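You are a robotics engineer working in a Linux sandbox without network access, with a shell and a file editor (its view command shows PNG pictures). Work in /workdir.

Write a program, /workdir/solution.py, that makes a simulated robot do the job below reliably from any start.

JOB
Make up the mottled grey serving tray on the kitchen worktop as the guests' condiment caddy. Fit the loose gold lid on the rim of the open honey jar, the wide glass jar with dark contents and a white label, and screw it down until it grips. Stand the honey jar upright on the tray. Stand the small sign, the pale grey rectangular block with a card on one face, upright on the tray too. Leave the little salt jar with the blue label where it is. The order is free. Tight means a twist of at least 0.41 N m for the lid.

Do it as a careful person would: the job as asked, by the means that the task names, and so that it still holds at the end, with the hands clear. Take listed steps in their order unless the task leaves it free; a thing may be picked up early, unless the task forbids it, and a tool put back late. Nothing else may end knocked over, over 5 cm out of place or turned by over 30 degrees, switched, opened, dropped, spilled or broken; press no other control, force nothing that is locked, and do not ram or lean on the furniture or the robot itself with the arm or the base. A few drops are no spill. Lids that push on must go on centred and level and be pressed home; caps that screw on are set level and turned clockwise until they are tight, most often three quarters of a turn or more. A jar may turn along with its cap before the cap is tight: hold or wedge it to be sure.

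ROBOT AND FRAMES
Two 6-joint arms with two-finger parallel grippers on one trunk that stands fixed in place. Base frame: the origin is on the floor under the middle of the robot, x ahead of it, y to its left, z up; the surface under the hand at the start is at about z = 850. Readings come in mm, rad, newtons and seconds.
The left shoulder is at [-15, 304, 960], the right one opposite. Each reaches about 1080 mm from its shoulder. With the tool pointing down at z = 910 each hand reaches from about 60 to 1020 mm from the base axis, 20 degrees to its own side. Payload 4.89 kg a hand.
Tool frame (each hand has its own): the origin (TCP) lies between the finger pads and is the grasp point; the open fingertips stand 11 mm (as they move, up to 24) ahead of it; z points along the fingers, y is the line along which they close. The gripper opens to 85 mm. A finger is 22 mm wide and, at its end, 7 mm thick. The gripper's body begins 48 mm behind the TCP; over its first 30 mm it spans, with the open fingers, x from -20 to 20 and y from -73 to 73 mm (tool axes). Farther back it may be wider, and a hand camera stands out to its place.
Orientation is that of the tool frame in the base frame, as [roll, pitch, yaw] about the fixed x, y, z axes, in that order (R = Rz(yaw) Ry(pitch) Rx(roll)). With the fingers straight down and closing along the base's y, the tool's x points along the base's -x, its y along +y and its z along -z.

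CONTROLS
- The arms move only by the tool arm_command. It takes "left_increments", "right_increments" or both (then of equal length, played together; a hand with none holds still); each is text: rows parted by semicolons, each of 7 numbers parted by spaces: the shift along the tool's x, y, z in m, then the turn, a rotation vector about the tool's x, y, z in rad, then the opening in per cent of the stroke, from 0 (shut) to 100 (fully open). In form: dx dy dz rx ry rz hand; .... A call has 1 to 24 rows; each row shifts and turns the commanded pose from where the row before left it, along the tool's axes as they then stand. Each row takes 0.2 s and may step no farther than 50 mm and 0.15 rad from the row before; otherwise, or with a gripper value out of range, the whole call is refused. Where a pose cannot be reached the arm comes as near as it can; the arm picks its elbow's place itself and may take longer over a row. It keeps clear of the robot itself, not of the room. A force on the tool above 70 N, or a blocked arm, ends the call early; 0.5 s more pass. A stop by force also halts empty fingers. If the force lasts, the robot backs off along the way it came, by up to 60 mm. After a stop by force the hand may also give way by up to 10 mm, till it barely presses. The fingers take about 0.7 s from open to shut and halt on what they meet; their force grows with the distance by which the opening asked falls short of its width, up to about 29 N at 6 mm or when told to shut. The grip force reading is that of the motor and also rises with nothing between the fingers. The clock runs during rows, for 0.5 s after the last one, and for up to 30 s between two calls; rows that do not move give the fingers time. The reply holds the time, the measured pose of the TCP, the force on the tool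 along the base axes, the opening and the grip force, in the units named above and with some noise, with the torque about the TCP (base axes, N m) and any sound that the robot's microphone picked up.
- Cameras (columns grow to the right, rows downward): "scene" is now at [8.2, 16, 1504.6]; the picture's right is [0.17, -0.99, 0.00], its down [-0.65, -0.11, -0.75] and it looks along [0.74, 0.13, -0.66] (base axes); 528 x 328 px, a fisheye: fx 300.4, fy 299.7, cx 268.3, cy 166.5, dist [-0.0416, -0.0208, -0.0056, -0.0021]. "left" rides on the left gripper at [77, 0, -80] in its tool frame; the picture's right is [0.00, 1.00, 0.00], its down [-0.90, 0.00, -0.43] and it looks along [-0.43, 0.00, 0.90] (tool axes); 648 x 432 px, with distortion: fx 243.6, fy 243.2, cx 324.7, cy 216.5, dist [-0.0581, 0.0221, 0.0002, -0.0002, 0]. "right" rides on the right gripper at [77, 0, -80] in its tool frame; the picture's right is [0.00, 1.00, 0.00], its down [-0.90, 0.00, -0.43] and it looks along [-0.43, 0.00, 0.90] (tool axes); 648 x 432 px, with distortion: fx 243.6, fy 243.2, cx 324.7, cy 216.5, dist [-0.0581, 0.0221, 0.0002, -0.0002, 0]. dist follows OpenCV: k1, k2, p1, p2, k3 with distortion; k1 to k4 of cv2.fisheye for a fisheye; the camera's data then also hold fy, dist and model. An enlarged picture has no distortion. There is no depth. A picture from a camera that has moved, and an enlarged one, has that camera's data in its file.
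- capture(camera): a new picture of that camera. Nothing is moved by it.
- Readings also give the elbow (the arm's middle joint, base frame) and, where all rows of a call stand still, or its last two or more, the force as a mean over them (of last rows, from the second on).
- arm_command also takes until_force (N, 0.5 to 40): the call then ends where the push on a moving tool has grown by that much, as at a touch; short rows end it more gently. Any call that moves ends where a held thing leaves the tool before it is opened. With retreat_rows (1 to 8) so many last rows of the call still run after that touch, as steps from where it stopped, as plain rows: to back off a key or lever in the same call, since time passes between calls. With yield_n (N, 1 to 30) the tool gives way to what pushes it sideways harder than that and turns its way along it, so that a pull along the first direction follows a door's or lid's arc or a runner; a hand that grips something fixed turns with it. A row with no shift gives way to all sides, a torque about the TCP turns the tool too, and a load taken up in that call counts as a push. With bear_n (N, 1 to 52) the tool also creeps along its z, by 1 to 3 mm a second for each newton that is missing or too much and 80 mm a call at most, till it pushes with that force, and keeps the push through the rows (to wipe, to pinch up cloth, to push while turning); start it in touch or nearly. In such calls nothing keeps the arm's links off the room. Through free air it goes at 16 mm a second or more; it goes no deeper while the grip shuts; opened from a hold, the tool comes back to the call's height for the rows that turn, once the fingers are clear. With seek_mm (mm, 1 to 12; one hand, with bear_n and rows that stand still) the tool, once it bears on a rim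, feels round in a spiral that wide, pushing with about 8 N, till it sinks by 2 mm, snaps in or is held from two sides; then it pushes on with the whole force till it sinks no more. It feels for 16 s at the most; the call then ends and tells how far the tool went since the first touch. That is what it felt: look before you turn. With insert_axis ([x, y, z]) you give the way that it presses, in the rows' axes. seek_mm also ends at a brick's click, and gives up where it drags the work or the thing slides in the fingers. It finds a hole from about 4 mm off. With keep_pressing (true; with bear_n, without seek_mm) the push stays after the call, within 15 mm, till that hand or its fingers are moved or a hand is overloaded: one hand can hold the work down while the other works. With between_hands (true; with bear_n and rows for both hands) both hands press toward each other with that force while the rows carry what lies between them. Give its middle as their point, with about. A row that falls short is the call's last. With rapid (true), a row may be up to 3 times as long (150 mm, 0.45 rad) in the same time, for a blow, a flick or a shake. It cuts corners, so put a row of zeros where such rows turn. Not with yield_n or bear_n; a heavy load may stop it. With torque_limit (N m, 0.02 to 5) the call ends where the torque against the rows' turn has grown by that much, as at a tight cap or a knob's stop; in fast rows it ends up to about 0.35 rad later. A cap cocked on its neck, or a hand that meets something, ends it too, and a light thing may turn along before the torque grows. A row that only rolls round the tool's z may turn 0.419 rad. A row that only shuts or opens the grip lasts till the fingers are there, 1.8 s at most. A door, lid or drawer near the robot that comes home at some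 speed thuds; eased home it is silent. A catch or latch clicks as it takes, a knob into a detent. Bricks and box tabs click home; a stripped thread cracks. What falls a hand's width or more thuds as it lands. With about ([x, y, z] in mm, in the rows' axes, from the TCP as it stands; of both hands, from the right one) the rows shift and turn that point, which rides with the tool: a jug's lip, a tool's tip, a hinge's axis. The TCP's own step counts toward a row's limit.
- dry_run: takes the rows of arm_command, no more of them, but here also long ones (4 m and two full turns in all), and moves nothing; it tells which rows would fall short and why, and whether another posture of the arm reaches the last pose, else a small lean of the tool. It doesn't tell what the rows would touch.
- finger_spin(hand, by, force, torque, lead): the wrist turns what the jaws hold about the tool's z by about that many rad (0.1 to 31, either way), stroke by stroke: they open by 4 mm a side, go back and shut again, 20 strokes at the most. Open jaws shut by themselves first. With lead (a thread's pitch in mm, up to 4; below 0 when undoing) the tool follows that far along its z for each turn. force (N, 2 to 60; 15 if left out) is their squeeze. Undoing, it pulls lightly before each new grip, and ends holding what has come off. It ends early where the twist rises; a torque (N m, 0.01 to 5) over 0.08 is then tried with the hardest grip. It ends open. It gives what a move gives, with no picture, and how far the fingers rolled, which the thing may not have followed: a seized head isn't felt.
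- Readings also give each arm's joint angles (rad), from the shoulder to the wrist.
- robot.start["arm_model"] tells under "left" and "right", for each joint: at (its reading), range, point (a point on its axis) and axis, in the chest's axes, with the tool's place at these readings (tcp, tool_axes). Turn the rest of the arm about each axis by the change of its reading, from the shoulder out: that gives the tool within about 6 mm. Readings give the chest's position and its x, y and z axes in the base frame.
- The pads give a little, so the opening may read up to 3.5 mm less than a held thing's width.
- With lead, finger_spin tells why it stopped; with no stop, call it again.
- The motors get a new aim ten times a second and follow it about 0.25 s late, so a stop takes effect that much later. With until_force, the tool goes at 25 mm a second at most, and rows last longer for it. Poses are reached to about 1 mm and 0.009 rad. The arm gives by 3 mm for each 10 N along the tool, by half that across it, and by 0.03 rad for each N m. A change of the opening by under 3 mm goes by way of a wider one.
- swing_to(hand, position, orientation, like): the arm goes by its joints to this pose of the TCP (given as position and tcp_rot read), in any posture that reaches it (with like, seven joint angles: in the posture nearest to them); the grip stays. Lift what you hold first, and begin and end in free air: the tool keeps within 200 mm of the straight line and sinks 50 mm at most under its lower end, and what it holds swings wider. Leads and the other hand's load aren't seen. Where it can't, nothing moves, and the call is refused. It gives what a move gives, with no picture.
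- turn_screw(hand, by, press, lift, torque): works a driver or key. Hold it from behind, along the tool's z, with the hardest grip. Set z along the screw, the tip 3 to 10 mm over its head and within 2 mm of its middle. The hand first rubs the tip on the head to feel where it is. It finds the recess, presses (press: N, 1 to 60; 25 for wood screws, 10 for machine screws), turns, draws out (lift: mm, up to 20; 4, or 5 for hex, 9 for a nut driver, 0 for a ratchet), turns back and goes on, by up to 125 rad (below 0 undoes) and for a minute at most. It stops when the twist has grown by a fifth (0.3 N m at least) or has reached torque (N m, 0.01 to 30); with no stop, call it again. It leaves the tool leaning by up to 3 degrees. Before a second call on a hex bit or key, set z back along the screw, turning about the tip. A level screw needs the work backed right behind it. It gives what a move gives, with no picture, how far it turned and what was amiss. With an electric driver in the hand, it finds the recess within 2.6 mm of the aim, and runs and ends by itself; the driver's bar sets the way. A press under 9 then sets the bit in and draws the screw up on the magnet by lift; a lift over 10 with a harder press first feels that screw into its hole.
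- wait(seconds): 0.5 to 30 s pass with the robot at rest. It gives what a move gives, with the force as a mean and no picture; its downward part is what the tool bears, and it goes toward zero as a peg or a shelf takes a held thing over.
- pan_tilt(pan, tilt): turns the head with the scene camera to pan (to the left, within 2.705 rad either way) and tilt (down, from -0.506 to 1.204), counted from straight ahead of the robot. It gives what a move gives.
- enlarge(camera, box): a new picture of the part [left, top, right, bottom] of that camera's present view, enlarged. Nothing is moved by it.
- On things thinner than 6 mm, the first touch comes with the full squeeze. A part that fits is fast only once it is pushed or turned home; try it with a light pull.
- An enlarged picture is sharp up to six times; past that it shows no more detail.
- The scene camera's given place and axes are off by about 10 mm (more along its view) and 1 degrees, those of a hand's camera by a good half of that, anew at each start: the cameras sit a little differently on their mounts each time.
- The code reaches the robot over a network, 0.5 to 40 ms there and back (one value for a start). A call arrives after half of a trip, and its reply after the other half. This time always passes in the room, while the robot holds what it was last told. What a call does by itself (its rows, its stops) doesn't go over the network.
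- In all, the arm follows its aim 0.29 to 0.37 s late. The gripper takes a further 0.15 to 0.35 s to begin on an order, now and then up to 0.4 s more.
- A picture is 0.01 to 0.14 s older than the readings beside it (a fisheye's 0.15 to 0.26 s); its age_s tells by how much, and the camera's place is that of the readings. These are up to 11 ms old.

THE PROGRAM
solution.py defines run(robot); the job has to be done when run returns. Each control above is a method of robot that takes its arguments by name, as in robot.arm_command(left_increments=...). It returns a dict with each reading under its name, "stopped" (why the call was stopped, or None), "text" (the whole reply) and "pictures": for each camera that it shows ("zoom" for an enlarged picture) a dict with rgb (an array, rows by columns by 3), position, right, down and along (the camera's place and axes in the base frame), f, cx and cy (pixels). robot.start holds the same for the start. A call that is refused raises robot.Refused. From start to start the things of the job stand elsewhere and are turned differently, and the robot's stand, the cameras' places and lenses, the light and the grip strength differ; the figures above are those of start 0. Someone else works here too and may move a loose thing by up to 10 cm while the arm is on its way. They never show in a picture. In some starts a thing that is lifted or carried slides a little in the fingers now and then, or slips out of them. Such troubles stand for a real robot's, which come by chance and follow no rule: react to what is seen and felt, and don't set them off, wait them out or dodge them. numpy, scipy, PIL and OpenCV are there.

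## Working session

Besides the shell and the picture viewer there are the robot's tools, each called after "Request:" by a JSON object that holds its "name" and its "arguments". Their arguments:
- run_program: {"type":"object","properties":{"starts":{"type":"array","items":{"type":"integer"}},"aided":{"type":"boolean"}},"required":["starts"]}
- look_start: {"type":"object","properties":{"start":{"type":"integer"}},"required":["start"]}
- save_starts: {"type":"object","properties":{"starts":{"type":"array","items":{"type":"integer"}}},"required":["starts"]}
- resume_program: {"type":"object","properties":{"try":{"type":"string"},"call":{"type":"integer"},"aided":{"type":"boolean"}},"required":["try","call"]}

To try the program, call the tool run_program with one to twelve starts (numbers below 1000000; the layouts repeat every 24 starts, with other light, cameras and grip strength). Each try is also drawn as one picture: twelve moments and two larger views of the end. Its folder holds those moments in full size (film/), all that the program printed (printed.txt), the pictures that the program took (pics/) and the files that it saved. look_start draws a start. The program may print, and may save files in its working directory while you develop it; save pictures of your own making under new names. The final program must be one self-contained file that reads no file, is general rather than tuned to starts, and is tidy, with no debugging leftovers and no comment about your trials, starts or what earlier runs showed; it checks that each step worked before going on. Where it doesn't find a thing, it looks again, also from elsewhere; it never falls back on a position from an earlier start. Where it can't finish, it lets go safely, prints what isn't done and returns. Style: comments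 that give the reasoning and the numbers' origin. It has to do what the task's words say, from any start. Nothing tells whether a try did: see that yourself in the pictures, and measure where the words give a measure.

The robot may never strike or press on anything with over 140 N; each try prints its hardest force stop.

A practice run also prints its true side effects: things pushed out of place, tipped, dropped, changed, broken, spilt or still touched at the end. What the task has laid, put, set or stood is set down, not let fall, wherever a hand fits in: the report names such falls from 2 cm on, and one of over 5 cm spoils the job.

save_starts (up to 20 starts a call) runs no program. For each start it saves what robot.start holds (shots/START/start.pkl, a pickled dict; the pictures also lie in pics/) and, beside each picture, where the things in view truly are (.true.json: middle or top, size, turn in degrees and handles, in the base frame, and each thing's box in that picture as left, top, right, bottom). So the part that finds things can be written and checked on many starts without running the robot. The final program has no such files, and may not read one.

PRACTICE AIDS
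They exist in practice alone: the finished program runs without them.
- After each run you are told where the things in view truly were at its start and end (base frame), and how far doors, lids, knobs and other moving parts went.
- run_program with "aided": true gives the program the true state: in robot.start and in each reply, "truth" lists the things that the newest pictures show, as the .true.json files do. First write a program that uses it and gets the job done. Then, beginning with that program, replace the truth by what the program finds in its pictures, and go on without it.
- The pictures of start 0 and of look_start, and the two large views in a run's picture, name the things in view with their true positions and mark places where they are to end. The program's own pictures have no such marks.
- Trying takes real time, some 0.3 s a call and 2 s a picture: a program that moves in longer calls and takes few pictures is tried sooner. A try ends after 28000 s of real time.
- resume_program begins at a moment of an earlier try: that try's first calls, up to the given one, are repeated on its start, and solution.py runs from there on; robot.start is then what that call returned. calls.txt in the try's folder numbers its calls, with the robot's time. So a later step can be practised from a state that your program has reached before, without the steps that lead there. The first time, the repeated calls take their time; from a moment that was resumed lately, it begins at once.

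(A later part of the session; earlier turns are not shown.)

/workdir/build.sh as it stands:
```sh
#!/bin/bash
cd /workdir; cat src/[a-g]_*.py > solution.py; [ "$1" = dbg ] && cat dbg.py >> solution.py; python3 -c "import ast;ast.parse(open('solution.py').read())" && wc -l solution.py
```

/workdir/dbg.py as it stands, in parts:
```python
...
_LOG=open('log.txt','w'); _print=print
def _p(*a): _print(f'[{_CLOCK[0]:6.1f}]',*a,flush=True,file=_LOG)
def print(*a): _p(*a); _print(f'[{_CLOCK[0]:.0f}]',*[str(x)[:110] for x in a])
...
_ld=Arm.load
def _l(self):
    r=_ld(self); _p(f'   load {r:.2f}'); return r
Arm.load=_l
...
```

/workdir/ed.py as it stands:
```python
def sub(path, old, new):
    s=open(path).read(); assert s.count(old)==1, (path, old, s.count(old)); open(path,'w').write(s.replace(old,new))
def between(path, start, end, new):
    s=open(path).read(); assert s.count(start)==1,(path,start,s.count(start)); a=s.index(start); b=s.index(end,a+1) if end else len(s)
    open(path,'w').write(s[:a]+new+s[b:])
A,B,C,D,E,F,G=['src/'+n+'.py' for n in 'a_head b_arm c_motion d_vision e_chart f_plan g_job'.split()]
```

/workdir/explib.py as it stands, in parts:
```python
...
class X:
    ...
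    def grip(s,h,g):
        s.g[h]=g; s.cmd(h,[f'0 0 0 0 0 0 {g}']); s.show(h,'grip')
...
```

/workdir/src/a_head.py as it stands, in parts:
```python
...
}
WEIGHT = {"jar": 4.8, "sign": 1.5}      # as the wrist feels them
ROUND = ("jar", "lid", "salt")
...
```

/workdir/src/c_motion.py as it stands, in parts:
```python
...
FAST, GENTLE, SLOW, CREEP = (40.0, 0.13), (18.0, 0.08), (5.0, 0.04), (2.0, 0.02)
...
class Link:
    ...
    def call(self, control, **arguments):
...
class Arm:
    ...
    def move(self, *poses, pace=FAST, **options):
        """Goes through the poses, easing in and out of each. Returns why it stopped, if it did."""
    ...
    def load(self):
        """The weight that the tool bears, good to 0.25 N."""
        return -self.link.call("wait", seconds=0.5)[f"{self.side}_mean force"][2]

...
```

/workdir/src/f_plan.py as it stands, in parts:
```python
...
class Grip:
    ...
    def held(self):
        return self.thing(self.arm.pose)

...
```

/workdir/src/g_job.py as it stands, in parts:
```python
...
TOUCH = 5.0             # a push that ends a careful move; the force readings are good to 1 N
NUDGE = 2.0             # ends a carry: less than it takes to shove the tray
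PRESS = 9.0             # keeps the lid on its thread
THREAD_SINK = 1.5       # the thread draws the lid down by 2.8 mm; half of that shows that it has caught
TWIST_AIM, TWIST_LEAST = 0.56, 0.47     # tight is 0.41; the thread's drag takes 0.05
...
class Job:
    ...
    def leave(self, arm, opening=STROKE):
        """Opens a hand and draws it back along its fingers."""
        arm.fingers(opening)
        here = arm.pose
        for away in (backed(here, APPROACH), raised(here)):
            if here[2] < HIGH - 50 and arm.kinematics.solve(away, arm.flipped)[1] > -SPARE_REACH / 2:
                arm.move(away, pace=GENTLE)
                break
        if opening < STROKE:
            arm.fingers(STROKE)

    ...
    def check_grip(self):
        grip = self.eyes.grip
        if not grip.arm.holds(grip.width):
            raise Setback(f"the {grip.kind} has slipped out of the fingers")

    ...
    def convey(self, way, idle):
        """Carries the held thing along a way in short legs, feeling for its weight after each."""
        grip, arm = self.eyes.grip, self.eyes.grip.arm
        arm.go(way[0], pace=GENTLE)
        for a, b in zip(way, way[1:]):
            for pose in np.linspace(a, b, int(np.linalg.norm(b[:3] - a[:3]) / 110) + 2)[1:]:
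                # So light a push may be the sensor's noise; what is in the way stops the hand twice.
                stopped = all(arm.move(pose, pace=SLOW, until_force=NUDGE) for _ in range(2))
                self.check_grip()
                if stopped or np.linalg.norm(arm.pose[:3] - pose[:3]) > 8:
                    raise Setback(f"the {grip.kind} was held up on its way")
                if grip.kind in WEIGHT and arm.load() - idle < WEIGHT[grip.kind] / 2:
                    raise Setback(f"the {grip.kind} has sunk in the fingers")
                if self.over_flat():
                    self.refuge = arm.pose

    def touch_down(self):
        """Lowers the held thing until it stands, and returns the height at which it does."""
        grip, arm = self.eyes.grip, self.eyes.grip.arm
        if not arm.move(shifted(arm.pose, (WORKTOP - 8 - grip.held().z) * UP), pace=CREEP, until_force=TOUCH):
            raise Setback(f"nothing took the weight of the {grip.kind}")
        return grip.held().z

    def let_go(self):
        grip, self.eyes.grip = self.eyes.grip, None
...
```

```bash
cd /workdir && sh() { echo "=== $1"; awk -F'[][]' -v a=$2 -v b=$3 '$2+0>a && $2+0<b' runs/$1/log.txt | grep -v "twist" | cut -c1-${4:-200}; }; sh 018_start16 122 240 210; sh 018_start9 115 150; grep -h "lid in fingers" runs/018*/log.txt
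```

```text
=== 018_start16
[ 122.9]  fol#17 l: lid 0.96 (0.4,-0.7 ±1) | jar 0.29 (-0.7,-0.4 ±0)
[ 122.9] take lid left tilt 0 ahead 0 heading -45 [590.4 229.3 871. ]
[ 132.2]   took: gap 59.0 grip force 29.2 ahead 0.5 height 20.9
[ 132.2] bring_lid 
[ 137.1]    arm l {'until_force': 2.0} at [633.4 264.1 887.8] F [-0.1 -0.5  2.9] M [-0.01, 0.02, 0.01] gap 24.1 ose now lies on the row's line, as far along as the tool got
[ 137.8]    arm l {'until_force': 2.0} at [632.8 264.3 887.9] F [-0.5  0.5  1.9] M [-0.01, 0.02, -0.01] gap 0.0 ose now lies on the row's line, as far along as the tool got
[ 137.8] Setback: the lid has slipped out of the fingers.
[ 137.8] make_safe 
[ 137.8] put_down 
[ 139.7]    arm l {} at [631.1 264.1 892.6] F [-0.2 -0.5 -0.7] M [-0.02, -0.01, -0.01] gap 0.0 ng left the tool; the commanded pose is now the measured one
[ 149.4] survey 
[ 151.5]  fol#18 s: tray 0.82 (0.1,-1.3,0d ±8) | salt 0.24/w0.24 (-0.3,0.0 ±8) | sign 0.58/w0.58 (-0.2,-0.7,-0d ±8) | jar 0.52/w0.51 (-0.7,-0.4 ±0)
[ 151.5]  dis#18 s: lid w0.81 (-0.8,-0.7 ±18) | jar w0.51/w0.20 (-0.7,-0.4 ±0)
[ 156.7]  fol#19 l: tray 0.62 (-0.5,-0.7,-0d ±8) | lid 0.97 (-0.4,-0.9 ±9) | salt 0.61 (-0.4,-0.4 ±7) | sign 0.66/w0.66 (-0.3,-0.5,-1d ±8) | jar 0.63 (-0.7,-0.4 ±0)
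[ 156.7] fit_lid 
[ 165.3]  fol#20 l: lid 0.96 (-0.2,-0.9 ±7) | jar 0.79 (-0.6,-0.4 ±0)
[ 165.3]   pinpoint jar -0.6,-0.4 ±0.4 cam [-2.6  5.  -5.9 -0.4 -0.1 -0.3]
[ 165.3] pick_lid 
[ 170.0]  fol#21 l: lid 0.98 (-0.0,-0.6 ±5) | jar 0.58 (-0.5,-0.4 ±0)
[ 170.0]   pinpoint lid 0.7,-0.5 ±0.7 cam [-2.5  5.3 -6.2 -0.3 -0.1 -0.3]
[ 175.8]  fol#22 l: lid 0.93 (0.7,-0.5 ±1) | jar 0.48/w0.48 (-0.6,-0.4 ±0)
[ 175.8] take lid left tilt 0 ahead 0 heading -30 [629.7 263.5 871. ]
[ 185.4]   took: gap 58.8 grip force 28.7 ahead -0.0 height 20.6
[ 185.4] bring_lid 
[ 192.5]  fol#23 s: salt 0.22/w0.22 (-0.5,-0.6 ±7) | jar 0.46/w0.46 (-0.6,-0.4 ±0)
[ 198.5]   lid in fingers 3.0 true [-0.6  0.4 -0.5] tilt 0 over jar [-1.  0.]
[ 201.4]    arm l {'until_force': 3.0} at [693.2 410.1 966.7] F [-0.2 -0.2  1. ] M [0.03, -0.01, -0.01] gap 58.8 ose now lies on the row's line, as far along as the tool got
[ 201.4] screw_on [693.4 411.6 958.6]
[ 202.9]    arm l {'bear_n': 9.0} at [693.1 410.1 966.4] F [0.5 0.6 8.1] M [0.16, -0.06, -0.02] gap 58.8 
[ 211.1]    arm l {'bear_n': 9.0, 'seek_mm': 4} at [690.7 411.5 961.6] F [ 1.2 -0.4  2.7] M [0.02, -0.01, 0.01] gap 58.2 d from two sides; the commanded pose is now the measured one
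[ 211.1] 
[ 215.8]    arm l {'bear_n': 9.0, 'torque_limit': 0.3} at [690.4 411.  957.5] F [ 0.6 -1.1  5.5] M [-0.05, 0.17, 0.07] gap 58.2 
[ 215.8]   screw_on -> None {'lid': ([690.0, 411.0, 946.0], 75.0, 0), 'jar': ([691.0, 411.0, 898.0], -128.0, 0), 'sign': ([881.0, 508.0, 911.0], 45.0, 0)}
[ 219.8] tighten 
[ 222.6]  fol#25 l: jar 0.87 (-0.4,-0.2 ±4)
[ 222.6]   pinpoint jar 0.0,-1.1 ±0.7 cam [-2.5  5.2 -6.2 -0.4 -0.1 -0.3]
[ 226.3]  fol#26 l: salt 0.35 (-0.5,-0.6 ±7) | sign 0.17 (-0.1,-0.5,-1d ±8) | jar 0.69 (0.0,-1.1 ±1)
=== 018_start9
[ 116.0]  fol#15 r: lid 0.96 (0.9,-1.3 ±1)
[ 116.0] take lid right tilt 0 ahead 0 heading -30 [ 615.9 -291.3  871. ]
[ 124.0]   took: gap 59.8 grip force 32.8 ahead 0.4 height 20.2
[ 124.0] bring_lid 
[ 127.3]    arm r {'until_force': 2.0} at [ 632.3 -275.9  884.9] F [-0.7  0.5  8.7] M [0.0, 0.1, -0.04] gap 48.5 ose now lies on the row's line, as far along as the tool got
[ 128.0]    arm r {'until_force': 2.0} at [ 632.5 -275.3  887.8] F [ 0.6 -0.9  8.3] M [-0.01, 0.03, -0.01] gap 0.1 ose now lies on the row's line, as far along as the tool got
[ 128.0] Setback: the lid has slipped out of the fingers.
[ 128.0] make_safe 
[ 128.0] put_down 
[ 140.7] survey 
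[ 142.9]  fol#16 s: tray 0.96 (2.9,0.4,-0d ±8) | salt 0.70 (2.7,-0.8 ±7) | sign 0.74/w0.74 (0.0,-0.8,-2d ±8) | jar 0.56 (-0.2,-0.9 ±0)
[ 142.9]  dis#16 s: lid w0.82 (-1.2,0.5 ±18) | jar w0.56/w0.17 (-0.2,-0.9 ±0)
[ 149.4]  fol#17 r: tray 0.56 (2.4,0.6,-0d ±8) | lid 0.98 (0.4,0.4 ±9) | salt 0.69 (2.7,-0.6 ±6)
[ 149.4] fit_lid 
[ 135.7]   lid in fingers 0.0 true [-1.   0.2 -0.2] tilt 0 over jar [-1.  0.]
[ 175.3]   lid in fingers 1.0 true [-1.4  0.4  0.5] tilt 0 over jar [-2. -2.]
[ 155.9]   lid in fingers 1.0 true [ 0.2 -0.1  0.9] tilt 1 over jar [0. 0.]
[ 185.5]   lid in fingers 1.0 true [-0.7  0.1  0.8] tilt 0 over jar [-1.  0.]
[ 198.5]   lid in fingers 3.0 true [-0.6  0.4 -0.5] tilt 0 over jar [-1.  0.]
[ 131.2]   lid in fingers 1.0 true [-0.2 -0.1  0. ] tilt 1 over jar [-1.  1.]
[ 149.0]   lid in fingers -1.0 true [-0.4  0.5 -0.2] tilt 0 over jar [1. 0.]
[ 145.5]   lid in fingers 1.0 true [ 0.5 -0.2  0.3] tilt 0 over jar [0. 1.]
[ 200.3]   lid in fingers 2.0 true [0.5 0.2 0.2] tilt 0 over jar [1. 1.]
[ 152.1]   lid in fingers -1.0 true [-0.9  0.8 -0.3] tilt 1 over jar [-1.  1.]
[ 153.9]   lid in fingers 2.0 true [-1.2  0.4 -0.1] tilt 1 over jar [-1.  0.]
[ 194.7]   lid in fingers -2.0 true [-1.6  0.5  0.6] tilt 1 over jar [-2.  0.]
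```

```bash
cd /workdir && for f in runs/018*/log.txt; do grep "load\|take [sj]" $f | awk '{ if ($0 ~ /take/) printf "%s ", ($0 ~ /sign/ ? "SIGN":"JAR"); else printf "%s ", $NF }'; echo; done
cat > solution.py <<'E'
import numpy as np
def run(robot):
    for s in (0.5,1.0,2.0,4.0):
        v=np.array([robot.wait(seconds=s)['right_mean force'] for _ in range(14)])
        print(s,v.mean(0).round(2),v.std(0).round(2))
E
```

```text
0.07 SIGN 0.90 1.03 0.15 JAR 4.45 4.19 4.77 4.55 4.42 
0.05 SIGN -0.42 SIGN 1.15 1.40 -0.07 JAR 4.75 4.58 4.60 4.41 4.65 
-0.04 SIGN 1.16 1.19 1.22 1.08 -0.03 JAR 4.59 4.48 4.20 4.70 
0.60 SIGN -0.70 -0.21 SIGN 1.25 1.33 1.21 1.20 0.14 JAR 4.75 4.59 4.55 5.02 4.41 4.56 
-0.02 SIGN 0.94 1.16 1.29 1.14 0.11 JAR 4.67 4.49 4.64 4.46 
-0.13 SIGN 1.18 1.19 -0.25 JAR 4.45 4.55 4.62 4.71 4.71 4.66 4.54 4.56 4.55 
-0.11 SIGN 1.00 1.45 1.20 1.15 -0.08 JAR 4.58 4.46 4.61 4.43 4.53 
-0.13 SIGN 1.03 1.11 1.21 1.48 -0.08 JAR 4.28 0.22 JAR 4.97 4.63 4.45 5.03 4.84 4.63 4.45 
0.10 SIGN 1.29 0.10 SIGN 0.93 0.91 1.04 1.04 0.13 JAR 4.47 4.44 4.38 4.41 4.61 4.33 
0.03 SIGN 1.01 1.26 1.20 1.08 -0.11 JAR 4.62 4.73 5.00 4.57 4.72 
-0.08 SIGN 1.58 1.33 1.00 1.17 0.17 JAR 4.55 4.47 4.34 4.38 4.63 
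-0.23 SIGN 1.22 1.16 0.70 1.24 -0.33 JAR 4.52 4.59 4.49 4.51 4.47 4.78 
```

Request:
{"name": "resume_program", "arguments": {"try": "016_start2", "call": 69}}

```text
start 2: the program ran to its end; ended at 257 s after 56 calls; force stops 0; side effects: none; picture: runs/019_start2/film.png
truly, at the start (base frame, mm): breakfast honey jar middle [858.0, -177.0, 898.0], turned -36.0 degrees; serving tray middle [1072.0, -257.0, 858.0], turned 128.0 degrees; wifi sign middle [916.0, -23.0, 907.0], turned -107.0 degrees; lid middle [651.0, -325.0, 857.0], turned -45.0 degrees; salt jar middle [783.0, -376.0, 892.0], turned -45.0 degrees
truly, at the end (base frame, mm): breakfast honey jar middle [858.0, -177.0, 898.0], turned -36.0 degrees; serving tray middle [1072.0, -257.0, 858.0], turned 128.0 degrees; wifi sign middle [1021.0, -241.0, 911.0], turned -136.0 degrees; lid middle [651.0, -325.0, 857.0], turned -45.0 degrees; salt jar middle [783.0, -376.0, 892.0], turned -45.0 degrees; back left burner knob middle [318.0, 509.0, 760.0], turned to 0.0 degrees (shut 0.0, open 160.0); back right burner knob middle [361.0, 467.0, 760.0], turned to 0.0 degrees (shut 0.0, open 160.0); front right burner knob middle [403.0, 424.0, 760.0], turned to 0.0 degrees (shut 0.0, open 160.0); glass hob lid middle [672.0, 927.0, 1175.0], turned to 90.0 degrees (shut 0.0, open 90.0); pan cupboard door middle [673.0, -186.0, 463.0], turned to 0.0 degrees (shut 0.0, open 88.0)
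truly, parts that move: back left burner knob turns from 0 (shut) to 160 (open) degrees: 0 at the start, 0 to 0 on the way, 0 at the end; back right burner knob turns from 0 (shut) to 160 (open) degrees: 0 at the start, 0 to 0 on the way, 0 at the end; front right burner knob turns from 0 (shut) to 160 (open) degrees: 0 at the start, 0 to 0 on the way, 0 at the end; glass hob lid turns from 0 (shut) to 90 (open) degrees: 90 at the start, 90 to 90 on the way, 90 at the end; pan cupboard door turns from 0 (shut) to 88 (open) degrees: 0 at the start, 0 to 0 on the way, 0 at the end
0.5 [-0.08  0.04 -0.01] [0.16 0.14 0.18]
1.0 [-0.01  0.03  0.02] [0.11 0.11 0.12]
2.0 [0.02 0.03 0.06] [0.12 0.1  0.12]
4.0 [ 0.02  0.01 -0.  ] [0.08 0.09 0.06]
```

```bash
cd /workdir && python3 - <<'E'
from ed import *
sub(A,'WEIGHT = {"jar": 4.8, "sign": 1.5} ','WEIGHT = {"jar": 4.6, "sign": 1.2} ')
sub(C,'''good to 0.25 N."""
        return -self.link.call("wait", seconds=0.5)''','''good to 0.1 N."""
        return -self.link.call("wait", seconds=2.0)''')
sub(G,'''NUDGE = 2.0             # ends a carry: less than it takes to shove the tray
''','''NUDGE = 2.0             # ends a carry
LEG = 30.0              # the light tray gives way to less, so the carried weight is checked this often
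''')
between(G,'''            for pose in np.linspace(a, b, int(np.linalg.norm(b[:3] - a[:3]) / 110)''','''                if stopped or np''','''            for pose in np.linspace(a, b, int(np.linalg.norm(b[:3] - a[:3]) / LEG) + 2)[1:]:
                # So light a push may be the sensor's noise; what is in the way stops the hand twice.
                for _ in range(2):
                    stopped = arm.move(pose, pace=SLOW, until_force=NUDGE)
                    self.check_grip()
                    if not stopped:
                        break
''')
sub(G,'''                arm.move(away, pace=GENTLE)
                break
''','''                # A thing that has just slipped out may still end a move, so there is a second.
                if arm.move(away, pace=GENTLE):
                    arm.move(away, pace=GENTLE)
                break
''')
sub(G,'''"""Lowers the held thing until it stands, and returns the height at which it does."""''','''"""Lowers the held thing until it stands."""''')
sub(G,'''        return grip.held().z

''','''
''')
sub('dbg.py',"r=_ld(self); _p(f'   load {r:.2f}'); return r","r=_ld(self); _LOG.write(f' L{r:.1f}'); return r")
sub('dbg.py',"def _p(*a): _print(f'[{_CLOCK[0]:6.1f}]',*a,flush=True,file=_LOG)","def _p(*a): _print(f'\\n[{_CLOCK[0]:6.1f}]',*a,flush=True,file=_LOG,end='')")
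E
./build.sh dbg
```

```text
1826 solution.py
```

Request:
{"name": "run_program", "arguments": {"starts": [12,18,19,20,23,27,30,33,34,35,36,38], "aided": true}}

```text
start 12: the program ran to its end; ended at 427 s after 233 calls; force stops 0; side effects: none; picture: runs/020_start12/film.png
truly, at the start (base frame, mm): breakfast honey jar middle [766.0, -167.0, 898.0], turned 164.0 degrees; serving tray middle [1013.0, -396.0, 858.0], turned 140.0 degrees; wifi sign middle [1002.0, -142.0, 907.0], turned 48.0 degrees; lid middle [651.0, -325.0, 857.0], turned -45.0 degrees; salt jar middle [738.0, -483.0, 892.0], turned -45.0 degrees
truly, at the end (base frame, mm): breakfast honey jar middle [934.0, -422.0, 902.0], turned 83.0 degrees; serving tray middle [1013.0, -396.0, 858.0], turned 140.0 degrees; wifi sign middle [1025.0, -314.0, 911.0], turned 45.0 degrees; back left burner knob middle [318.0, 509.0, 760.0], turned to 0.0 degrees (shut 0.0, open 160.0); back right burner knob middle [361.0, 467.0, 760.0], turned to 0.0 degrees (shut 0.0, open 160.0); lid middle [612.0, -923.0, 1019.0], turned -115.0 degrees; kitchen tap spout middle [467.0, -954.0, 1146.0], turned to 0.0 degrees (shut 0.0, open 60.0); scouring paste tub middle [681.0, -843.0, 899.0], turned -115.0 degrees; front right burner knob middle [403.0, 425.0, 760.0], turned to 0.0 degrees (shut 0.0, open 160.0); salt jar middle [738.0, -483.0, 892.0], turned -45.0 degrees; washing-up liquid bottle middle [612.0, -923.0, 940.0], turned -115.0 degrees; glass hob lid middle [672.0, 927.0, 1175.0], turned to 90.0 degrees (shut 0.0, open 90.0)
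truly, parts that move: back left burner knob turns from 0 (shut) to 160 (open) degrees: 0 at the start, 0 to 0 on the way, 0 at the end; back right burner knob turns from 0 (shut) to 160 (open) degrees: 0 at the start, 0 to 0 on the way, 0 at the end; front left burner knob turns from 0 (shut) to 160 (open) degrees: 0 at the start, 0 to 0 on the way, 0 at the end; front right burner knob turns from 0 (shut) to 160 (open) degrees: 0 at the start, 0 to 0 on the way, 0 at the end; oven timer turns from 0 (shut) to 200 (open) degrees: 0 at the start, 0 to 0 on the way, 0 at the end; glass hob lid turns from 0 (shut) to 90 (open) degrees: 90 at the start, 90 to 90 on the way, 90 at the end; coffee maker lid turns from 0 (shut) to 85 (open) degrees: -0 at the start, -0 to -0 on the way, -0 at the end; lighter trigger slides from 0 (shut) to 3 (open) mm: -0 at the start, -0 to -0 on the way, -0 at the end
[163] note: lid slid 9.0
[323] Setback: the jar was held up on its way.
[427] Done.
cpu 31s views 27 twist 0.57 jar: margin 52 foot 854.0 tilt 0; sign: margin 61 foot 854.0 tilt 0; lid over jar 45.0 tilt 0

start 18: the program ran to its end; ended at 352 s after 202 calls; force stops 0; side effects: none; picture: runs/020_start18/film.png
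truly, at the start (base frame, mm): breakfast honey jar middle [733.0, -215.0, 898.0], turned -118.0 degrees; serving tray middle [1041.0, -232.0, 858.0], turned -42.0 degrees; wifi sign middle [877.0, -77.0, 907.0], turned 78.0 degrees; lid middle [615.0, -290.0, 857.0], turned -45.0 degrees; salt jar middle [737.0, -352.0, 892.0], turned -45.0 degrees
truly, at the end (base frame, mm): breakfast honey jar middle [918.0, -298.0, 902.0], turned -169.0 degrees; serving tray middle [1041.0, -232.0, 858.0], turned -42.0 degrees; wifi sign middle [999.0, -209.0, 911.0], turned 60.0 degrees; lid middle [577.0, -887.0, 1019.0], turned -115.0 degrees; scouring paste tub middle [646.0, -808.0, 899.0], turned -115.0 degrees; kitchen tap spout middle [431.0, -919.0, 1146.0], turned to 0.0 degrees (shut 0.0, open 60.0); washing-up liquid bottle middle [577.0, -887.0, 940.0], turned -115.0 degrees; back right burner knob middle [325.0, 502.0, 760.0], turned to 0.0 degrees (shut 0.0, open 160.0); front right burner knob middle [368.0, 460.0, 760.0], turned to 0.0 degrees (shut 0.0, open 160.0); glass hob lid middle [637.0, 963.0, 1175.0], turned to 90.0 degrees (shut 0.0, open 90.0); oven dial middle [155.0, 672.0, 760.0], turned to 0.0 degrees (shut 0.0, open 190.0); kitchen tap lever middle [452.0, -1024.0, 925.0], turned to -0.0 degrees (shut 0.0, open 40.0); salt jar middle [737.0, -352.0, 892.0], turned -45.0 degrees
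truly, parts that move: back right burner knob turns from 0 (shut) to 160 (open) degrees: 0 at the start, 0 to 0 on the way, 0 at the end; back left burner knob turns from 0 (shut) to 160 (open) degrees: 0 at the start, 0 to 0 on the way, 0 at the end; front right burner knob turns from 0 (shut) to 160 (open) degrees: 0 at the start, 0 to 0 on the way, 0 at the end; front left burner knob turns from 0 (shut) to 160 (open) degrees: 0 at the start, 0 to 0 on the way, 0 at the end; oven timer turns from 0 (shut) to 200 (open) degrees: 0 at the start, 0 to 0 on the way, 0 at the end; glass hob lid turns from 0 (shut) to 90 (open) degrees: 90 at the start, 90 to 90 on the way, 90 at the end; kitchen tap spout turns from 0 (shut) to 60 (open) degrees: 0 at the start, 0 to 0 on the way, 0 at the end; kitchen tap lever turns from 0 (shut) to 40 (open) degrees: -0 at the start, -0 to -0 on the way, -0 at the end
[352] Done.
cpu 23s views 23 twist 0.60 jar: margin 44 foot 854.0 tilt 0; sign: margin 51 foot 854.0 tilt 0; lid over jar 45.0 tilt 0

start 19: the program ran to its end; ended at 426 s after 238 calls; force stops 0; side effects: none; picture: runs/020_start19/film.png
truly, at the start (base frame, mm): breakfast honey jar middle [694.0, -140.0, 898.0], turned -92.0 degrees; serving tray middle [1072.0, -229.0, 858.0], turned -37.0 degrees; wifi sign middle [883.0, -37.0, 907.0], turned 39.0 degrees; lid middle [615.0, -290.0, 857.0], turned -45.0 degrees; salt jar middle [767.0, -321.0, 892.0], turned -45.0 degrees
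truly, at the end (base frame, mm): breakfast honey jar middle [1030.0, -358.0, 902.0], turned -158.0 degrees; serving tray middle [1072.0, -229.0, 858.0], turned -37.0 degrees; wifi sign middle [1019.0, -224.0, 911.0], turned 45.0 degrees; lid middle [577.0, -887.0, 1019.0], turned -115.0 degrees; scouring paste tub middle [646.0, -808.0, 899.0], turned -115.0 degrees; kitchen tap spout middle [431.0, -919.0, 1146.0], turned to 0.0 degrees (shut 0.0, open 60.0); washing-up liquid bottle middle [577.0, -887.0, 940.0], turned -115.0 degrees; back right burner knob middle [325.0, 502.0, 760.0], turned to 0.0 degrees (shut 0.0, open 160.0); front right burner knob middle [368.0, 460.0, 760.0], turned to 0.0 degrees (shut 0.0, open 160.0); glass hob lid middle [637.0, 963.0, 1175.0], turned to 90.0 degrees (shut 0.0, open 90.0); oven dial middle [155.0, 672.0, 760.0], turned to 0.0 degrees (shut 0.0, open 190.0); kitchen tap lever middle [452.0, -1024.0, 925.0], turned to -0.0 degrees (shut 0.0, open 40.0)
truly, parts that move: back right burner knob turns from 0 (shut) to 160 (open) degrees: 0 at the start, 0 to 0 on the way, 0 at the end; back left burner knob turns from 0 (shut) to 160 (open) degrees: 0 at the start, 0 to 0 on the way, 0 at the end; front right burner knob turns from 0 (shut) to 160 (open) degrees: 0 at the start, 0 to 0 on the way, 0 at the end; front left burner knob turns from 0 (shut) to 160 (open) degrees: 0 at the start, 0 to 0 on the way, 0 at the end; oven timer turns from 0 (shut) to 200 (open) degrees: 0 at the start, 0 to 0 on the way, 0 at the end; glass hob lid turns from 0 (shut) to 90 (open) degrees: 90 at the start, 90 to 90 on the way, 90 at the end; oven dial turns from 0 (shut) to 190 (open) degrees: 0 at the start, 0 to 0 on the way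, 0 at the end; kitchen tap spout turns from 0 (shut) to 60 (open) degrees: 0 at the start, 0 to 0 on the way, 0 at the end
[426] Done.
cpu 26s views 28 twist 0.58 jar: margin 47 foot 854.0 tilt 0; sign: margin 57 foot 854.0 tilt 0; lid over jar 45.0 tilt 0

start 20: the program ran to its end; ended at 486 s after 266 calls; force stops 0; side effects: none; picture: runs/020_start20/film.png
truly, at the start (base frame, mm): breakfast honey jar middle [722.0, -128.0, 898.0], turned 112.0 degrees; serving tray middle [991.0, -300.0, 858.0], turned 142.0 degrees; wifi sign middle [887.0, 56.0, 907.0], turned 102.0 degrees; lid middle [615.0, -290.0, 857.0], turned -45.0 degrees; salt jar middle [699.0, -390.0, 892.0], turned -45.0 degrees
truly, at the end (base frame, mm): breakfast honey jar middle [915.0, -325.0, 902.0], turned 45.0 degrees; serving tray middle [991.0, -300.0, 858.0], turned 142.0 degrees; wifi sign middle [999.0, -218.0, 911.0], turned 60.0 degrees; lid middle [577.0, -887.0, 1019.0], turned -115.0 degrees; scouring paste tub middle [646.0, -808.0, 899.0], turned -115.0 degrees; kitchen tap spout middle [431.0, -919.0, 1146.0], turned to 0.0 degrees (shut 0.0, open 60.0); washing-up liquid bottle middle [577.0, -887.0, 940.0], turned -115.0 degrees; back right burner knob middle [325.0, 502.0, 760.0], turned to 0.0 degrees (shut 0.0, open 160.0); front right burner knob middle [368.0, 460.0, 760.0], turned to 0.0 degrees (shut 0.0, open 160.0); salt jar middle [699.0, -390.0, 892.0], turned -45.0 degrees; oven timer middle [198.0, 630.0, 760.0], turned to 0.0 degrees (shut 0.0, open 200.0); glass hob lid middle [637.0, 963.0, 1175.0], turned to 90.0 degrees (shut 0.0, open 90.0); oven dial middle [155.0, 672.0, 760.0], turned to 0.0 degrees (shut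 0.0, open 190.0); kitchen tap lever middle [452.0, -1024.0, 925.0], turned to -0.0 degrees (shut 0.0, open 40.0)
truly, parts that move: back right burner knob turns from 0 (shut) to 160 (open) degrees: 0 at the start, 0 to 0 on the way, 0 at the end; back left burner knob turns from 0 (shut) to 160 (open) degrees: 0 at the start, 0 to 0 on the way, 0 at the end; front right burner knob turns from 0 (shut) to 160 (open) degrees: 0 at the start, 0 to 0 on the way, 0 at the end; front left burner knob turns from 0 (shut) to 160 (open) degrees: 0 at the start, 0 to 0 on the way, 0 at the end; oven timer turns from 0 (shut) to 200 (open) degrees: 0 at the start, 0 to 0 on the way, 0 at the end; glass hob lid turns from 0 (shut) to 90 (open) degrees: 90 at the start, 90 to 90 on the way, 90 at the end; oven dial turns from 0 (shut) to 190 (open) degrees: 0 at the start, 0 to 0 on the way, 0 at the end; kitchen tap spout turns from 0 (shut) to 60 (open) degrees: 0 at the start, 0 to 0 on the way, 0 at the end
[95] Setback: the sign is not where it was expected.
[486] Done.
cpu 39s views 31 twist 0.64 jar: margin 51 foot 854.0 tilt 0; sign: margin 58 foot 854.0 tilt 0; lid over jar 45.0 tilt 0

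start 23: the program ran to its end; ended at 425 s after 225 calls; force stops 0; side effects: none; picture: runs/020_start23/film.png
truly, at the start (base frame, mm): breakfast honey jar middle [549.0, 423.0, 898.0], turned -131.0 degrees; serving tray middle [794.0, 485.0, 858.0], turned -177.0 degrees; wifi sign middle [518.0, 626.0, 907.0], turned -129.0 degrees; lid middle [590.0, 230.0, 857.0], turned 0.0 degrees; lighter trigger middle [413.0, 920.0, 872.0], slid to -0.0 (shut 0.0, open 3.0)
truly, at the end (base frame, mm): breakfast honey jar middle [753.0, 376.0, 902.0], turned 165.0 degrees; serving tray middle [794.0, 485.0, 858.0], turned -177.0 degrees; wifi sign middle [773.0, 537.0, 911.0], turned -150.0 degrees; lid middle [753.0, 376.0, 947.0], turned 72.0 degrees
truly, parts that move: lighter trigger slides from 0 (shut) to 3 (open) mm: -0 at the start, -0 to -0 on the way, -0 at the end; top kitchen drawer slides from 0 (shut) to 390 (open) mm: 0 at the start, 0 to 0 on the way, 0 at the end; coffee maker lid turns from 0 (shut) to 85 (open) degrees: -0 at the start, -0 to -0 on the way, -0 at the end; pan cupboard door turns from 0 (shut) to 88 (open) degrees: 0 at the start, 0 to 0 on the way, 0 at the end; kitchen tap spout turns from 0 (shut) to 60 (open) degrees: 0 at the start, 0 to 0 on the way, 0 at the end
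[106] Setback: the sign has sunk in the fingers.
[426] Done.
cpu 61s views 28 twist 0.59 jar: margin 48 foot 854.0 tilt 0; sign: margin 49 foot 854.0 tilt 0; lid over jar 45.0 tilt 0

start 27: the program ran to its end; ended at 445 s after 248 calls; force stops 0; side effects: none; picture: runs/020_start27/film.png
truly, at the start (base frame, mm): breakfast honey jar middle [890.0, -156.0, 898.0], turned -154.0 degrees; serving tray middle [1078.0, -272.0, 858.0], turned -41.0 degrees; wifi sign middle [952.0, 31.0, 907.0], turned -171.0 degrees; lid middle [651.0, -255.0, 857.0], turned -45.0 degrees; salt jar middle [818.0, -271.0, 892.0], turned -45.0 degrees; scouring paste tub middle [681.0, -773.0, 899.0], turned -115.0 degrees; lid middle [612.0, -852.0, 1019.0], turned -115.0 degrees; washing-up liquid bottle middle [612.0, -852.0, 940.0], turned -115.0 degrees
truly, at the end (base frame, mm): breakfast honey jar middle [1043.0, -384.0, 902.0], turned 153.0 degrees; serving tray middle [1078.0, -272.0, 858.0], turned -41.0 degrees; wifi sign middle [1047.0, -285.0, 911.0], turned -180.0 degrees; kitchen tap spout middle [466.0, -883.0, 1146.0], turned to 0.0 degrees (shut 0.0, open 60.0); lid middle [612.0, -852.0, 1019.0], turned -115.0 degrees; washing-up liquid bottle middle [612.0, -852.0, 940.0], turned -115.0 degrees; back right burner knob middle [361.0, 538.0, 760.0], turned to 0.0 degrees (shut 0.0, open 160.0); scouring paste tub middle [681.0, -773.0, 899.0], turned -115.0 degrees; front right burner knob middle [403.0, 495.0, 760.0], turned to 0.0 degrees (shut 0.0, open 160.0); kitchen tap lever middle [487.0, -989.0, 925.0], turned to -0.0 degrees (shut 0.0, open 40.0); oven dial middle [191.0, 707.0, 760.0], turned to 0.0 degrees (shut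 0.0, open 190.0)
truly, parts that move: back right burner knob turns from 0 (shut) to 160 (open) degrees: 0 at the start, 0 to 0 on the way, 0 at the end; back left burner knob turns from 0 (shut) to 160 (open) degrees: 0 at the start, 0 to 0 on the way, 0 at the end; front right burner knob turns from 0 (shut) to 160 (open) degrees: 0 at the start, 0 to 0 on the way, 0 at the end; front left burner knob turns from 0 (shut) to 160 (open) degrees: 0 at the start, 0 to 0 on the way, 0 at the end; oven dial turns from 0 (shut) to 190 (open) degrees: 0 at the start, 0 to 0 on the way, 0 at the end; lighter trigger slides from 0 (shut) to 3 (open) mm: -0 at the start, -0 to -0 on the way, -0 at the end; coffee maker lid turns from 0 (shut) to 85 (open) degrees: -0 at the start, -0 to -0 on the way, -0 at the end; glass hob lid turns from 0 (shut) to 90 (open) degrees: 90 at the start, 90 to 90 on the way, 90 at the end
[445] Done.
cpu 29s views 30 twist 0.56 jar: margin 49 foot 854.0 tilt 0; sign: margin 57 foot 854.0 tilt 0; lid over jar 45.0 tilt 0

start 30: the program ran to its end; ended at 371 s after 216 calls; force stops 0; side effects: none; picture: runs/020_start30/film.png
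truly, at the start (base frame, mm): breakfast honey jar middle [834.0, -69.0, 898.0], turned -137.0 degrees; serving tray middle [1069.0, -229.0, 858.0], turned -48.0 degrees; wifi sign middle [981.0, 47.0, 907.0], turned -12.0 degrees; lid middle [651.0, -255.0, 857.0], turned -45.0 degrees; salt jar middle [779.0, -310.0, 892.0], turned -45.0 degrees
truly, at the end (base frame, mm): breakfast honey jar middle [975.0, -279.0, 902.0], turned 160.0 degrees; serving tray middle [1069.0, -229.0, 858.0], turned -48.0 degrees; wifi sign middle [1065.0, -211.0, 911.0], turned -15.0 degrees; kitchen tap spout middle [466.0, -883.0, 1146.0], turned to 0.0 degrees (shut 0.0, open 60.0); lid middle [612.0, -852.0, 1019.0], turned -115.0 degrees; washing-up liquid bottle middle [612.0, -852.0, 940.0], turned -115.0 degrees; back right burner knob middle [361.0, 538.0, 760.0], turned to 0.0 degrees (shut 0.0, open 160.0); scouring paste tub middle [681.0, -773.0, 899.0], turned -115.0 degrees; back left burner knob middle [318.0, 580.0, 760.0], turned to 0.0 degrees (shut 0.0, open 160.0); front right burner knob middle [403.0, 495.0, 760.0], turned to 0.0 degrees (shut 0.0, open 160.0); kitchen tap lever middle [487.0, -989.0, 925.0], turned to -0.0 degrees (shut 0.0, open 40.0)
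truly, parts that move: back right burner knob turns from 0 (shut) to 160 (open) degrees: 0 at the start, 0 to 0 on the way, 0 at the end; back left burner knob turns from 0 (shut) to 160 (open) degrees: 0 at the start, 0 to 0 on the way, 0 at the end; front right burner knob turns from 0 (shut) to 160 (open) degrees: 0 at the start, 0 to 0 on the way, 0 at the end; front left burner knob turns from 0 (shut) to 160 (open) degrees: 0 at the start, 0 to 0 on the way, 0 at the end; oven timer turns from 0 (shut) to 200 (open) degrees: 0 at the start, 0 to 0 on the way, 0 at the end; oven dial turns from 0 (shut) to 190 (open) degrees: 0 at the start, 0 to 0 on the way, 0 at the end; lighter trigger slides from 0 (shut) to 3 (open) mm: -0 at the start, -0 to -0 on the way, -0 at the end; coffee maker lid turns from 0 (shut) to 85 (open) degrees: -0 at the start, -0 to -0 on the way, -0 at the end
[371] Done.
cpu 23s views 25 twist 0.57 jar: margin 70 foot 854.0 tilt 0; sign: margin 53 foot 854.0 tilt 0; lid over jar 45.0 tilt 0

start 33: the program ran to its end; ended at 462 s after 252 calls; force stops 0; side effects: none; picture: runs/020_start33/film.png
truly, at the start (base frame, mm): breakfast honey jar middle [776.0, -74.0, 898.0], turned 178.0 degrees; serving tray middle [1044.0, -177.0, 858.0], turned -49.0 degrees; wifi sign middle [901.0, -7.0, 907.0], turned -120.0 degrees; lid middle [615.0, -290.0, 857.0], turned -45.0 degrees; salt jar middle [760.0, -329.0, 892.0], turned -45.0 degrees
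truly, at the end (base frame, mm): breakfast honey jar middle [991.0, -283.0, 902.0], turned 116.0 degrees; serving tray middle [1044.0, -177.0, 858.0], turned -49.0 degrees; wifi sign middle [952.0, -198.0, 911.0], turned -150.0 degrees; lid middle [576.0, -887.0, 1019.0], turned -115.0 degrees; scouring paste tub middle [646.0, -808.0, 899.0], turned -115.0 degrees; kitchen tap spout middle [431.0, -919.0, 1146.0], turned to 0.0 degrees (shut 0.0, open 60.0); washing-up liquid bottle middle [576.0, -887.0, 940.0], turned -115.0 degrees; back right burner knob middle [325.0, 502.0, 760.0], turned to 0.0 degrees (shut 0.0, open 160.0); front right burner knob middle [368.0, 460.0, 760.0], turned to 0.0 degrees (shut 0.0, open 160.0); glass hob lid middle [637.0, 962.0, 1175.0], turned to 90.0 degrees (shut 0.0, open 90.0); oven dial middle [156.0, 672.0, 760.0], turned to 0.0 degrees (shut 0.0, open 190.0); kitchen tap lever middle [452.0, -1024.0, 925.0], turned to -0.0 degrees (shut 0.0, open 40.0)
truly, parts that move: back right burner knob turns from 0 (shut) to 160 (open) degrees: 0 at the start, 0 to 0 on the way, 0 at the end; back left burner knob turns from 0 (shut) to 160 (open) degrees: 0 at the start, 0 to 0 on the way, 0 at the end; front right burner knob turns from 0 (shut) to 160 (open) degrees: 0 at the start, 0 to 0 on the way, 0 at the end; front left burner knob turns from 0 (shut) to 160 (open) degrees: 0 at the start, 0 to 0 on the way, 0 at the end; glass hob lid turns from 0 (shut) to 90 (open) degrees: 90 at the start, 90 to 90 on the way, 90 at the end; kitchen tap spout turns from 0 (shut) to 60 (open) degrees: 0 at the start, 0 to 0 on the way, 0 at the end; kitchen tap lever turns from 0 (shut) to 40 (open) degrees: -0 at the start, -0 to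 -0 on the way, -0 at the end; oven dial turns from 0 (shut) to 190 (open) degrees: 0 at the start, 0 to 0 on the way, 0 at the end
[68] Setback: the sign has sunk in the fingers.
[116] Setback: the sign was held up on its way.
[462] Done.
cpu 35s views 27 twist 0.60 jar: margin 50 foot 854.0 tilt 0; sign: margin 54 foot 854.0 tilt 0; lid over jar 45.0 tilt 0

start 34: the program ran to its end; ended at 388 s after 211 calls; force stops 0; side effects: none; picture: runs/020_start34/film.png
truly, at the start (base frame, mm): breakfast honey jar middle [607.0, -181.0, 898.0], turned -45.0 degrees; serving tray middle [953.0, -319.0, 858.0], turned -42.0 degrees; wifi sign middle [822.0, -41.0, 907.0], turned 43.0 degrees; salt jar middle [649.0, -440.0, 892.0], turned -45.0 degrees; lid middle [615.0, -290.0, 857.0], turned -45.0 degrees; lid middle [577.0, -887.0, 1019.0], turned -115.0 degrees; kitchen tap spout middle [431.0, -919.0, 1146.0], turned to 0.0 degrees (shut 0.0, open 60.0); scouring paste tub middle [646.0, -808.0, 899.0], turned -115.0 degrees
truly, at the end (base frame, mm): breakfast honey jar middle [994.0, -208.0, 902.0], turned -95.0 degrees; serving tray middle [953.0, -319.0, 858.0], turned -42.0 degrees; wifi sign middle [887.0, -352.0, 911.0], turned 30.0 degrees; scouring paste tub middle [646.0, -808.0, 899.0], turned -115.0 degrees; kitchen tap spout middle [431.0, -919.0, 1146.0], turned to 0.0 degrees (shut 0.0, open 60.0); salt jar middle [649.0, -440.0, 892.0], turned -45.0 degrees; washing-up liquid bottle middle [577.0, -887.0, 940.0], turned -115.0 degrees; back right burner knob middle [325.0, 502.0, 760.0], turned to 0.0 degrees (shut 0.0, open 160.0); front right burner knob middle [368.0, 460.0, 760.0], turned to 0.0 degrees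 (shut 0.0, open 160.0); oven timer middle [198.0, 630.0, 760.0], turned to 0.0 degrees (shut 0.0, open 200.0); glass hob lid middle [637.0, 963.0, 1175.0], turned to 90.0 degrees (shut 0.0, open 90.0); kitchen tap lever middle [452.0, -1024.0, 925.0], turned to -0.0 degrees (shut 0.0, open 40.0)
truly, parts that move: kitchen tap spout turns from 0 (shut) to 60 (open) degrees: 0 at the start, 0 to 0 on the way, 0 at the end; back right burner knob turns from 0 (shut) to 160 (open) degrees: 0 at the start, 0 to 0 on the way, 0 at the end; back left burner knob turns from 0 (shut) to 160 (open) degrees: 0 at the start, 0 to 0 on the way, 0 at the end; front right burner knob turns from 0 (shut) to 160 (open) degrees: 0 at the start, 0 to 0 on the way, 0 at the end; front left burner knob turns from 0 (shut) to 160 (open) degrees: 0 at the start, 0 to 0 on the way, 0 at the end; oven timer turns from 0 (shut) to 200 (open) degrees: 0 at the start, 0 to 0 on the way, 0 at the end; glass hob lid turns from 0 (shut) to 90 (open) degrees: 90 at the start, 90 to 90 on the way, 90 at the end; lighter trigger slides from 0 (shut) to 3 (open) mm: -0 at the start, -0 to -0 on the way, -0 at the end
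[388] Done.
cpu 28s views 25 twist 0.57 jar: margin 52 foot 854.0 tilt 0; sign: margin 65 foot 854.0 tilt 0; lid over jar 45.0 tilt 0

start 35: the program ran to its end; ended at 370 s after 210 calls; force stops 0; side effects: none; picture: runs/020_start35/film.png
truly, at the start (base frame, mm): breakfast honey jar middle [735.0, -107.0, 898.0], turned -109.0 degrees; serving tray middle [1024.0, -308.0, 858.0], turned 138.0 degrees; wifi sign middle [955.0, -95.0, 907.0], turned -111.0 degrees; salt jar middle [718.0, -371.0, 892.0], turned -45.0 degrees; lid middle [615.0, -290.0, 857.0], turned -45.0 degrees
truly, at the end (base frame, mm): breakfast honey jar middle [940.0, -354.0, 902.0], turned -176.0 degrees; serving tray middle [1024.0, -308.0, 858.0], turned 138.0 degrees; wifi sign middle [1026.0, -244.0, 911.0], turned -135.0 degrees; lid middle [576.0, -887.0, 1019.0], turned -115.0 degrees; scouring paste tub middle [646.0, -808.0, 899.0], turned -115.0 degrees; kitchen tap spout middle [431.0, -919.0, 1146.0], turned to 0.0 degrees (shut 0.0, open 60.0); washing-up liquid bottle middle [576.0, -887.0, 940.0], turned -115.0 degrees; back right burner knob middle [325.0, 502.0, 760.0], turned to 0.0 degrees (shut 0.0, open 160.0); front right burner knob middle [368.0, 460.0, 760.0], turned to 0.0 degrees (shut 0.0, open 160.0); salt jar middle [718.0, -371.0, 892.0], turned -45.0 degrees; glass hob lid middle [637.0, 962.0, 1175.0], turned to 90.0 degrees (shut 0.0, open 90.0); oven dial middle [156.0, 672.0, 760.0], turned to 0.0 degrees (shut 0.0, open 190.0); kitchen tap lever middle [452.0, -1024.0, 925.0], turned to -0.0 degrees (shut 0.0, open 40.0)
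truly, parts that move: back right burner knob turns from 0 (shut) to 160 (open) degrees: 0 at the start, 0 to 0 on the way, 0 at the end; back left burner knob turns from 0 (shut) to 160 (open) degrees: 0 at the start, 0 to 0 on the way, 0 at the end; front right burner knob turns from 0 (shut) to 160 (open) degrees: 0 at the start, 0 to 0 on the way, 0 at the end; front left burner knob turns from 0 (shut) to 160 (open) degrees: 0 at the start, 0 to 0 on the way, 0 at the end; glass hob lid turns from 0 (shut) to 90 (open) degrees: 90 at the start, 90 to 90 on the way, 90 at the end; oven dial turns from 0 (shut) to 190 (open) degrees: 0 at the start, 0 to 0 on the way, 0 at the end; lighter trigger slides from 0 (shut) to 3 (open) mm: -0 at the start, -0 to -0 on the way, -0 at the end; coffee maker lid turns from 0 (shut) to 85 (open) degrees: -0 at the start, -0 to -0 on the way, -0 at the end
[370] Done.
cpu 24s views 25 twist 0.62 jar: margin 64 foot 854.0 tilt 0; sign: margin 66 foot 854.0 tilt 0; lid over jar 45.0 tilt 0

start 36: the program ran to its end; ended at 376 s after 209 calls; force stops 0; side effects: none; picture: runs/020_start36/film.png
truly, at the start (base frame, mm): breakfast honey jar middle [766.0, -167.0, 898.0], turned 164.0 degrees; serving tray middle [1013.0, -396.0, 858.0], turned 140.0 degrees; wifi sign middle [1002.0, -142.0, 907.0], turned 48.0 degrees; salt jar middle [738.0, -483.0, 892.0], turned -45.0 degrees; lid middle [651.0, -325.0, 857.0], turned -45.0 degrees
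truly, at the end (base frame, mm): breakfast honey jar middle [943.0, -430.0, 902.0], turned 101.0 degrees; serving tray middle [1013.0, -396.0, 858.0], turned 140.0 degrees; wifi sign middle [1027.0, -314.0, 911.0], turned 46.0 degrees; back left burner knob middle [318.0, 509.0, 760.0], turned to 0.0 degrees (shut 0.0, open 160.0); back right burner knob middle [361.0, 467.0, 760.0], turned to 0.0 degrees (shut 0.0, open 160.0); lid middle [612.0, -923.0, 1019.0], turned -115.0 degrees; kitchen tap spout middle [467.0, -954.0, 1146.0], turned to 0.0 degrees (shut 0.0, open 60.0); scouring paste tub middle [681.0, -843.0, 899.0], turned -115.0 degrees; front right burner knob middle [403.0, 425.0, 760.0], turned to 0.0 degrees (shut 0.0, open 160.0); salt jar middle [738.0, -483.0, 892.0], turned -45.0 degrees; washing-up liquid bottle middle [612.0, -923.0, 940.0], turned -115.0 degrees; oven dial middle [191.0, 637.0, 760.0], turned to 0.0 degrees (shut 0.0, open 190.0); glass hob lid middle [672.0, 927.0, 1175.0], turned to 90.0 degrees (shut 0.0, open 90.0)
truly, parts that move: back left burner knob turns from 0 (shut) to 160 (open) degrees: 0 at the start, 0 to 0 on the way, 0 at the end; back right burner knob turns from 0 (shut) to 160 (open) degrees: 0 at the start, 0 to 0 on the way, 0 at the end; front left burner knob turns from 0 (shut) to 160 (open) degrees: 0 at the start, 0 to 0 on the way, 0 at the end; front right burner knob turns from 0 (shut) to 160 (open) degrees: 0 at the start, 0 to 0 on the way, 0 at the end; oven timer turns from 0 (shut) to 200 (open) degrees: 0 at the start, 0 to 0 on the way, 0 at the end; oven dial turns from 0 (shut) to 190 (open) degrees: 0 at the start, 0 to 0 on the way, 0 at the end; glass hob lid turns from 0 (shut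) to 90 (open) degrees: 90 at the start, 90 to 90 on the way, 90 at the end; kitchen tap spout turns from 0 (shut) to 60 (open) degrees: 0 at the start, 0 to 0 on the way, 0 at the end
[376] Done.
cpu 27s views 26 twist 0.57 jar: margin 64 foot 854.0 tilt 0; sign: margin 64 foot 854.0 tilt 0; lid over jar 45.0 tilt 0

start 38: the program ran to its end; ended at 420 s after 232 calls; force stops 0; side effects: none; picture: runs/020_start38/film.png
truly, at the start (base frame, mm): breakfast honey jar middle [758.0, -104.0, 898.0], turned 64.0 degrees; serving tray middle [969.0, -241.0, 858.0], turned -52.0 degrees; wifi sign middle [901.0, 5.0, 907.0], turned 35.0 degrees; salt jar middle [665.0, -339.0, 892.0], turned -45.0 degrees; lid middle [651.0, -254.0, 857.0], turned -45.0 degrees
truly, at the end (base frame, mm): breakfast honey jar middle [882.0, -306.0, 902.0], turned 0.0 degrees; serving tray middle [969.0, -241.0, 858.0], turned -52.0 degrees; wifi sign middle [954.0, -199.0, 911.0], turned 30.0 degrees; kitchen tap spout middle [467.0, -883.0, 1146.0], turned to 0.0 degrees (shut 0.0, open 60.0); lid middle [612.0, -852.0, 1019.0], turned -115.0 degrees; washing-up liquid bottle middle [612.0, -852.0, 940.0], turned -115.0 degrees; back right burner knob middle [361.0, 538.0, 760.0], turned to 0.0 degrees (shut 0.0, open 160.0); scouring paste tub middle [681.0, -773.0, 899.0], turned -115.0 degrees; front right burner knob middle [403.0, 495.0, 760.0], turned to 0.0 degrees (shut 0.0, open 160.0); kitchen tap lever middle [488.0, -989.0, 925.0], turned to -0.0 degrees (shut 0.0, open 40.0); oven dial middle [191.0, 707.0, 760.0], turned to 0.0 degrees (shut 0.0, open 190.0); salt jar middle [665.0, -339.0, 892.0], turned -45.0 degrees
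truly, parts that move: back right burner knob turns from 0 (shut) to 160 (open) degrees: 0 at the start, 0 to 0 on the way, 0 at the end; back left burner knob turns from 0 (shut) to 160 (open) degrees: 0 at the start, 0 to 0 on the way, 0 at the end; front right burner knob turns from 0 (shut) to 160 (open) degrees: 0 at the start, 0 to 0 on the way, 0 at the end; front left burner knob turns from 0 (shut) to 160 (open) degrees: 0 at the start, 0 to 0 on the way, 0 at the end; oven timer turns from 0 (shut) to 200 (open) degrees: 0 at the start, 0 to 0 on the way, 0 at the end; oven dial turns from 0 (shut) to 190 (open) degrees: 0 at the start, 0 to 0 on the way, 0 at the end; kitchen tap spout turns from 0 (shut) to 60 (open) degrees: 0 at the start, 0 to 0 on the way, 0 at the end; lighter trigger slides from 0 (shut) to 3 (open) mm: -0 at the start, -0 to -0 on the way, -0 at the end
[322] Setback: the jar was held up on its way.
[420] Done.
cpu 36s views 27 twist 0.58 jar: margin 67 foot 854.0 tilt 0; sign: margin 60 foot 854.0 tilt 0; lid over jar 45.0 tilt 0
```

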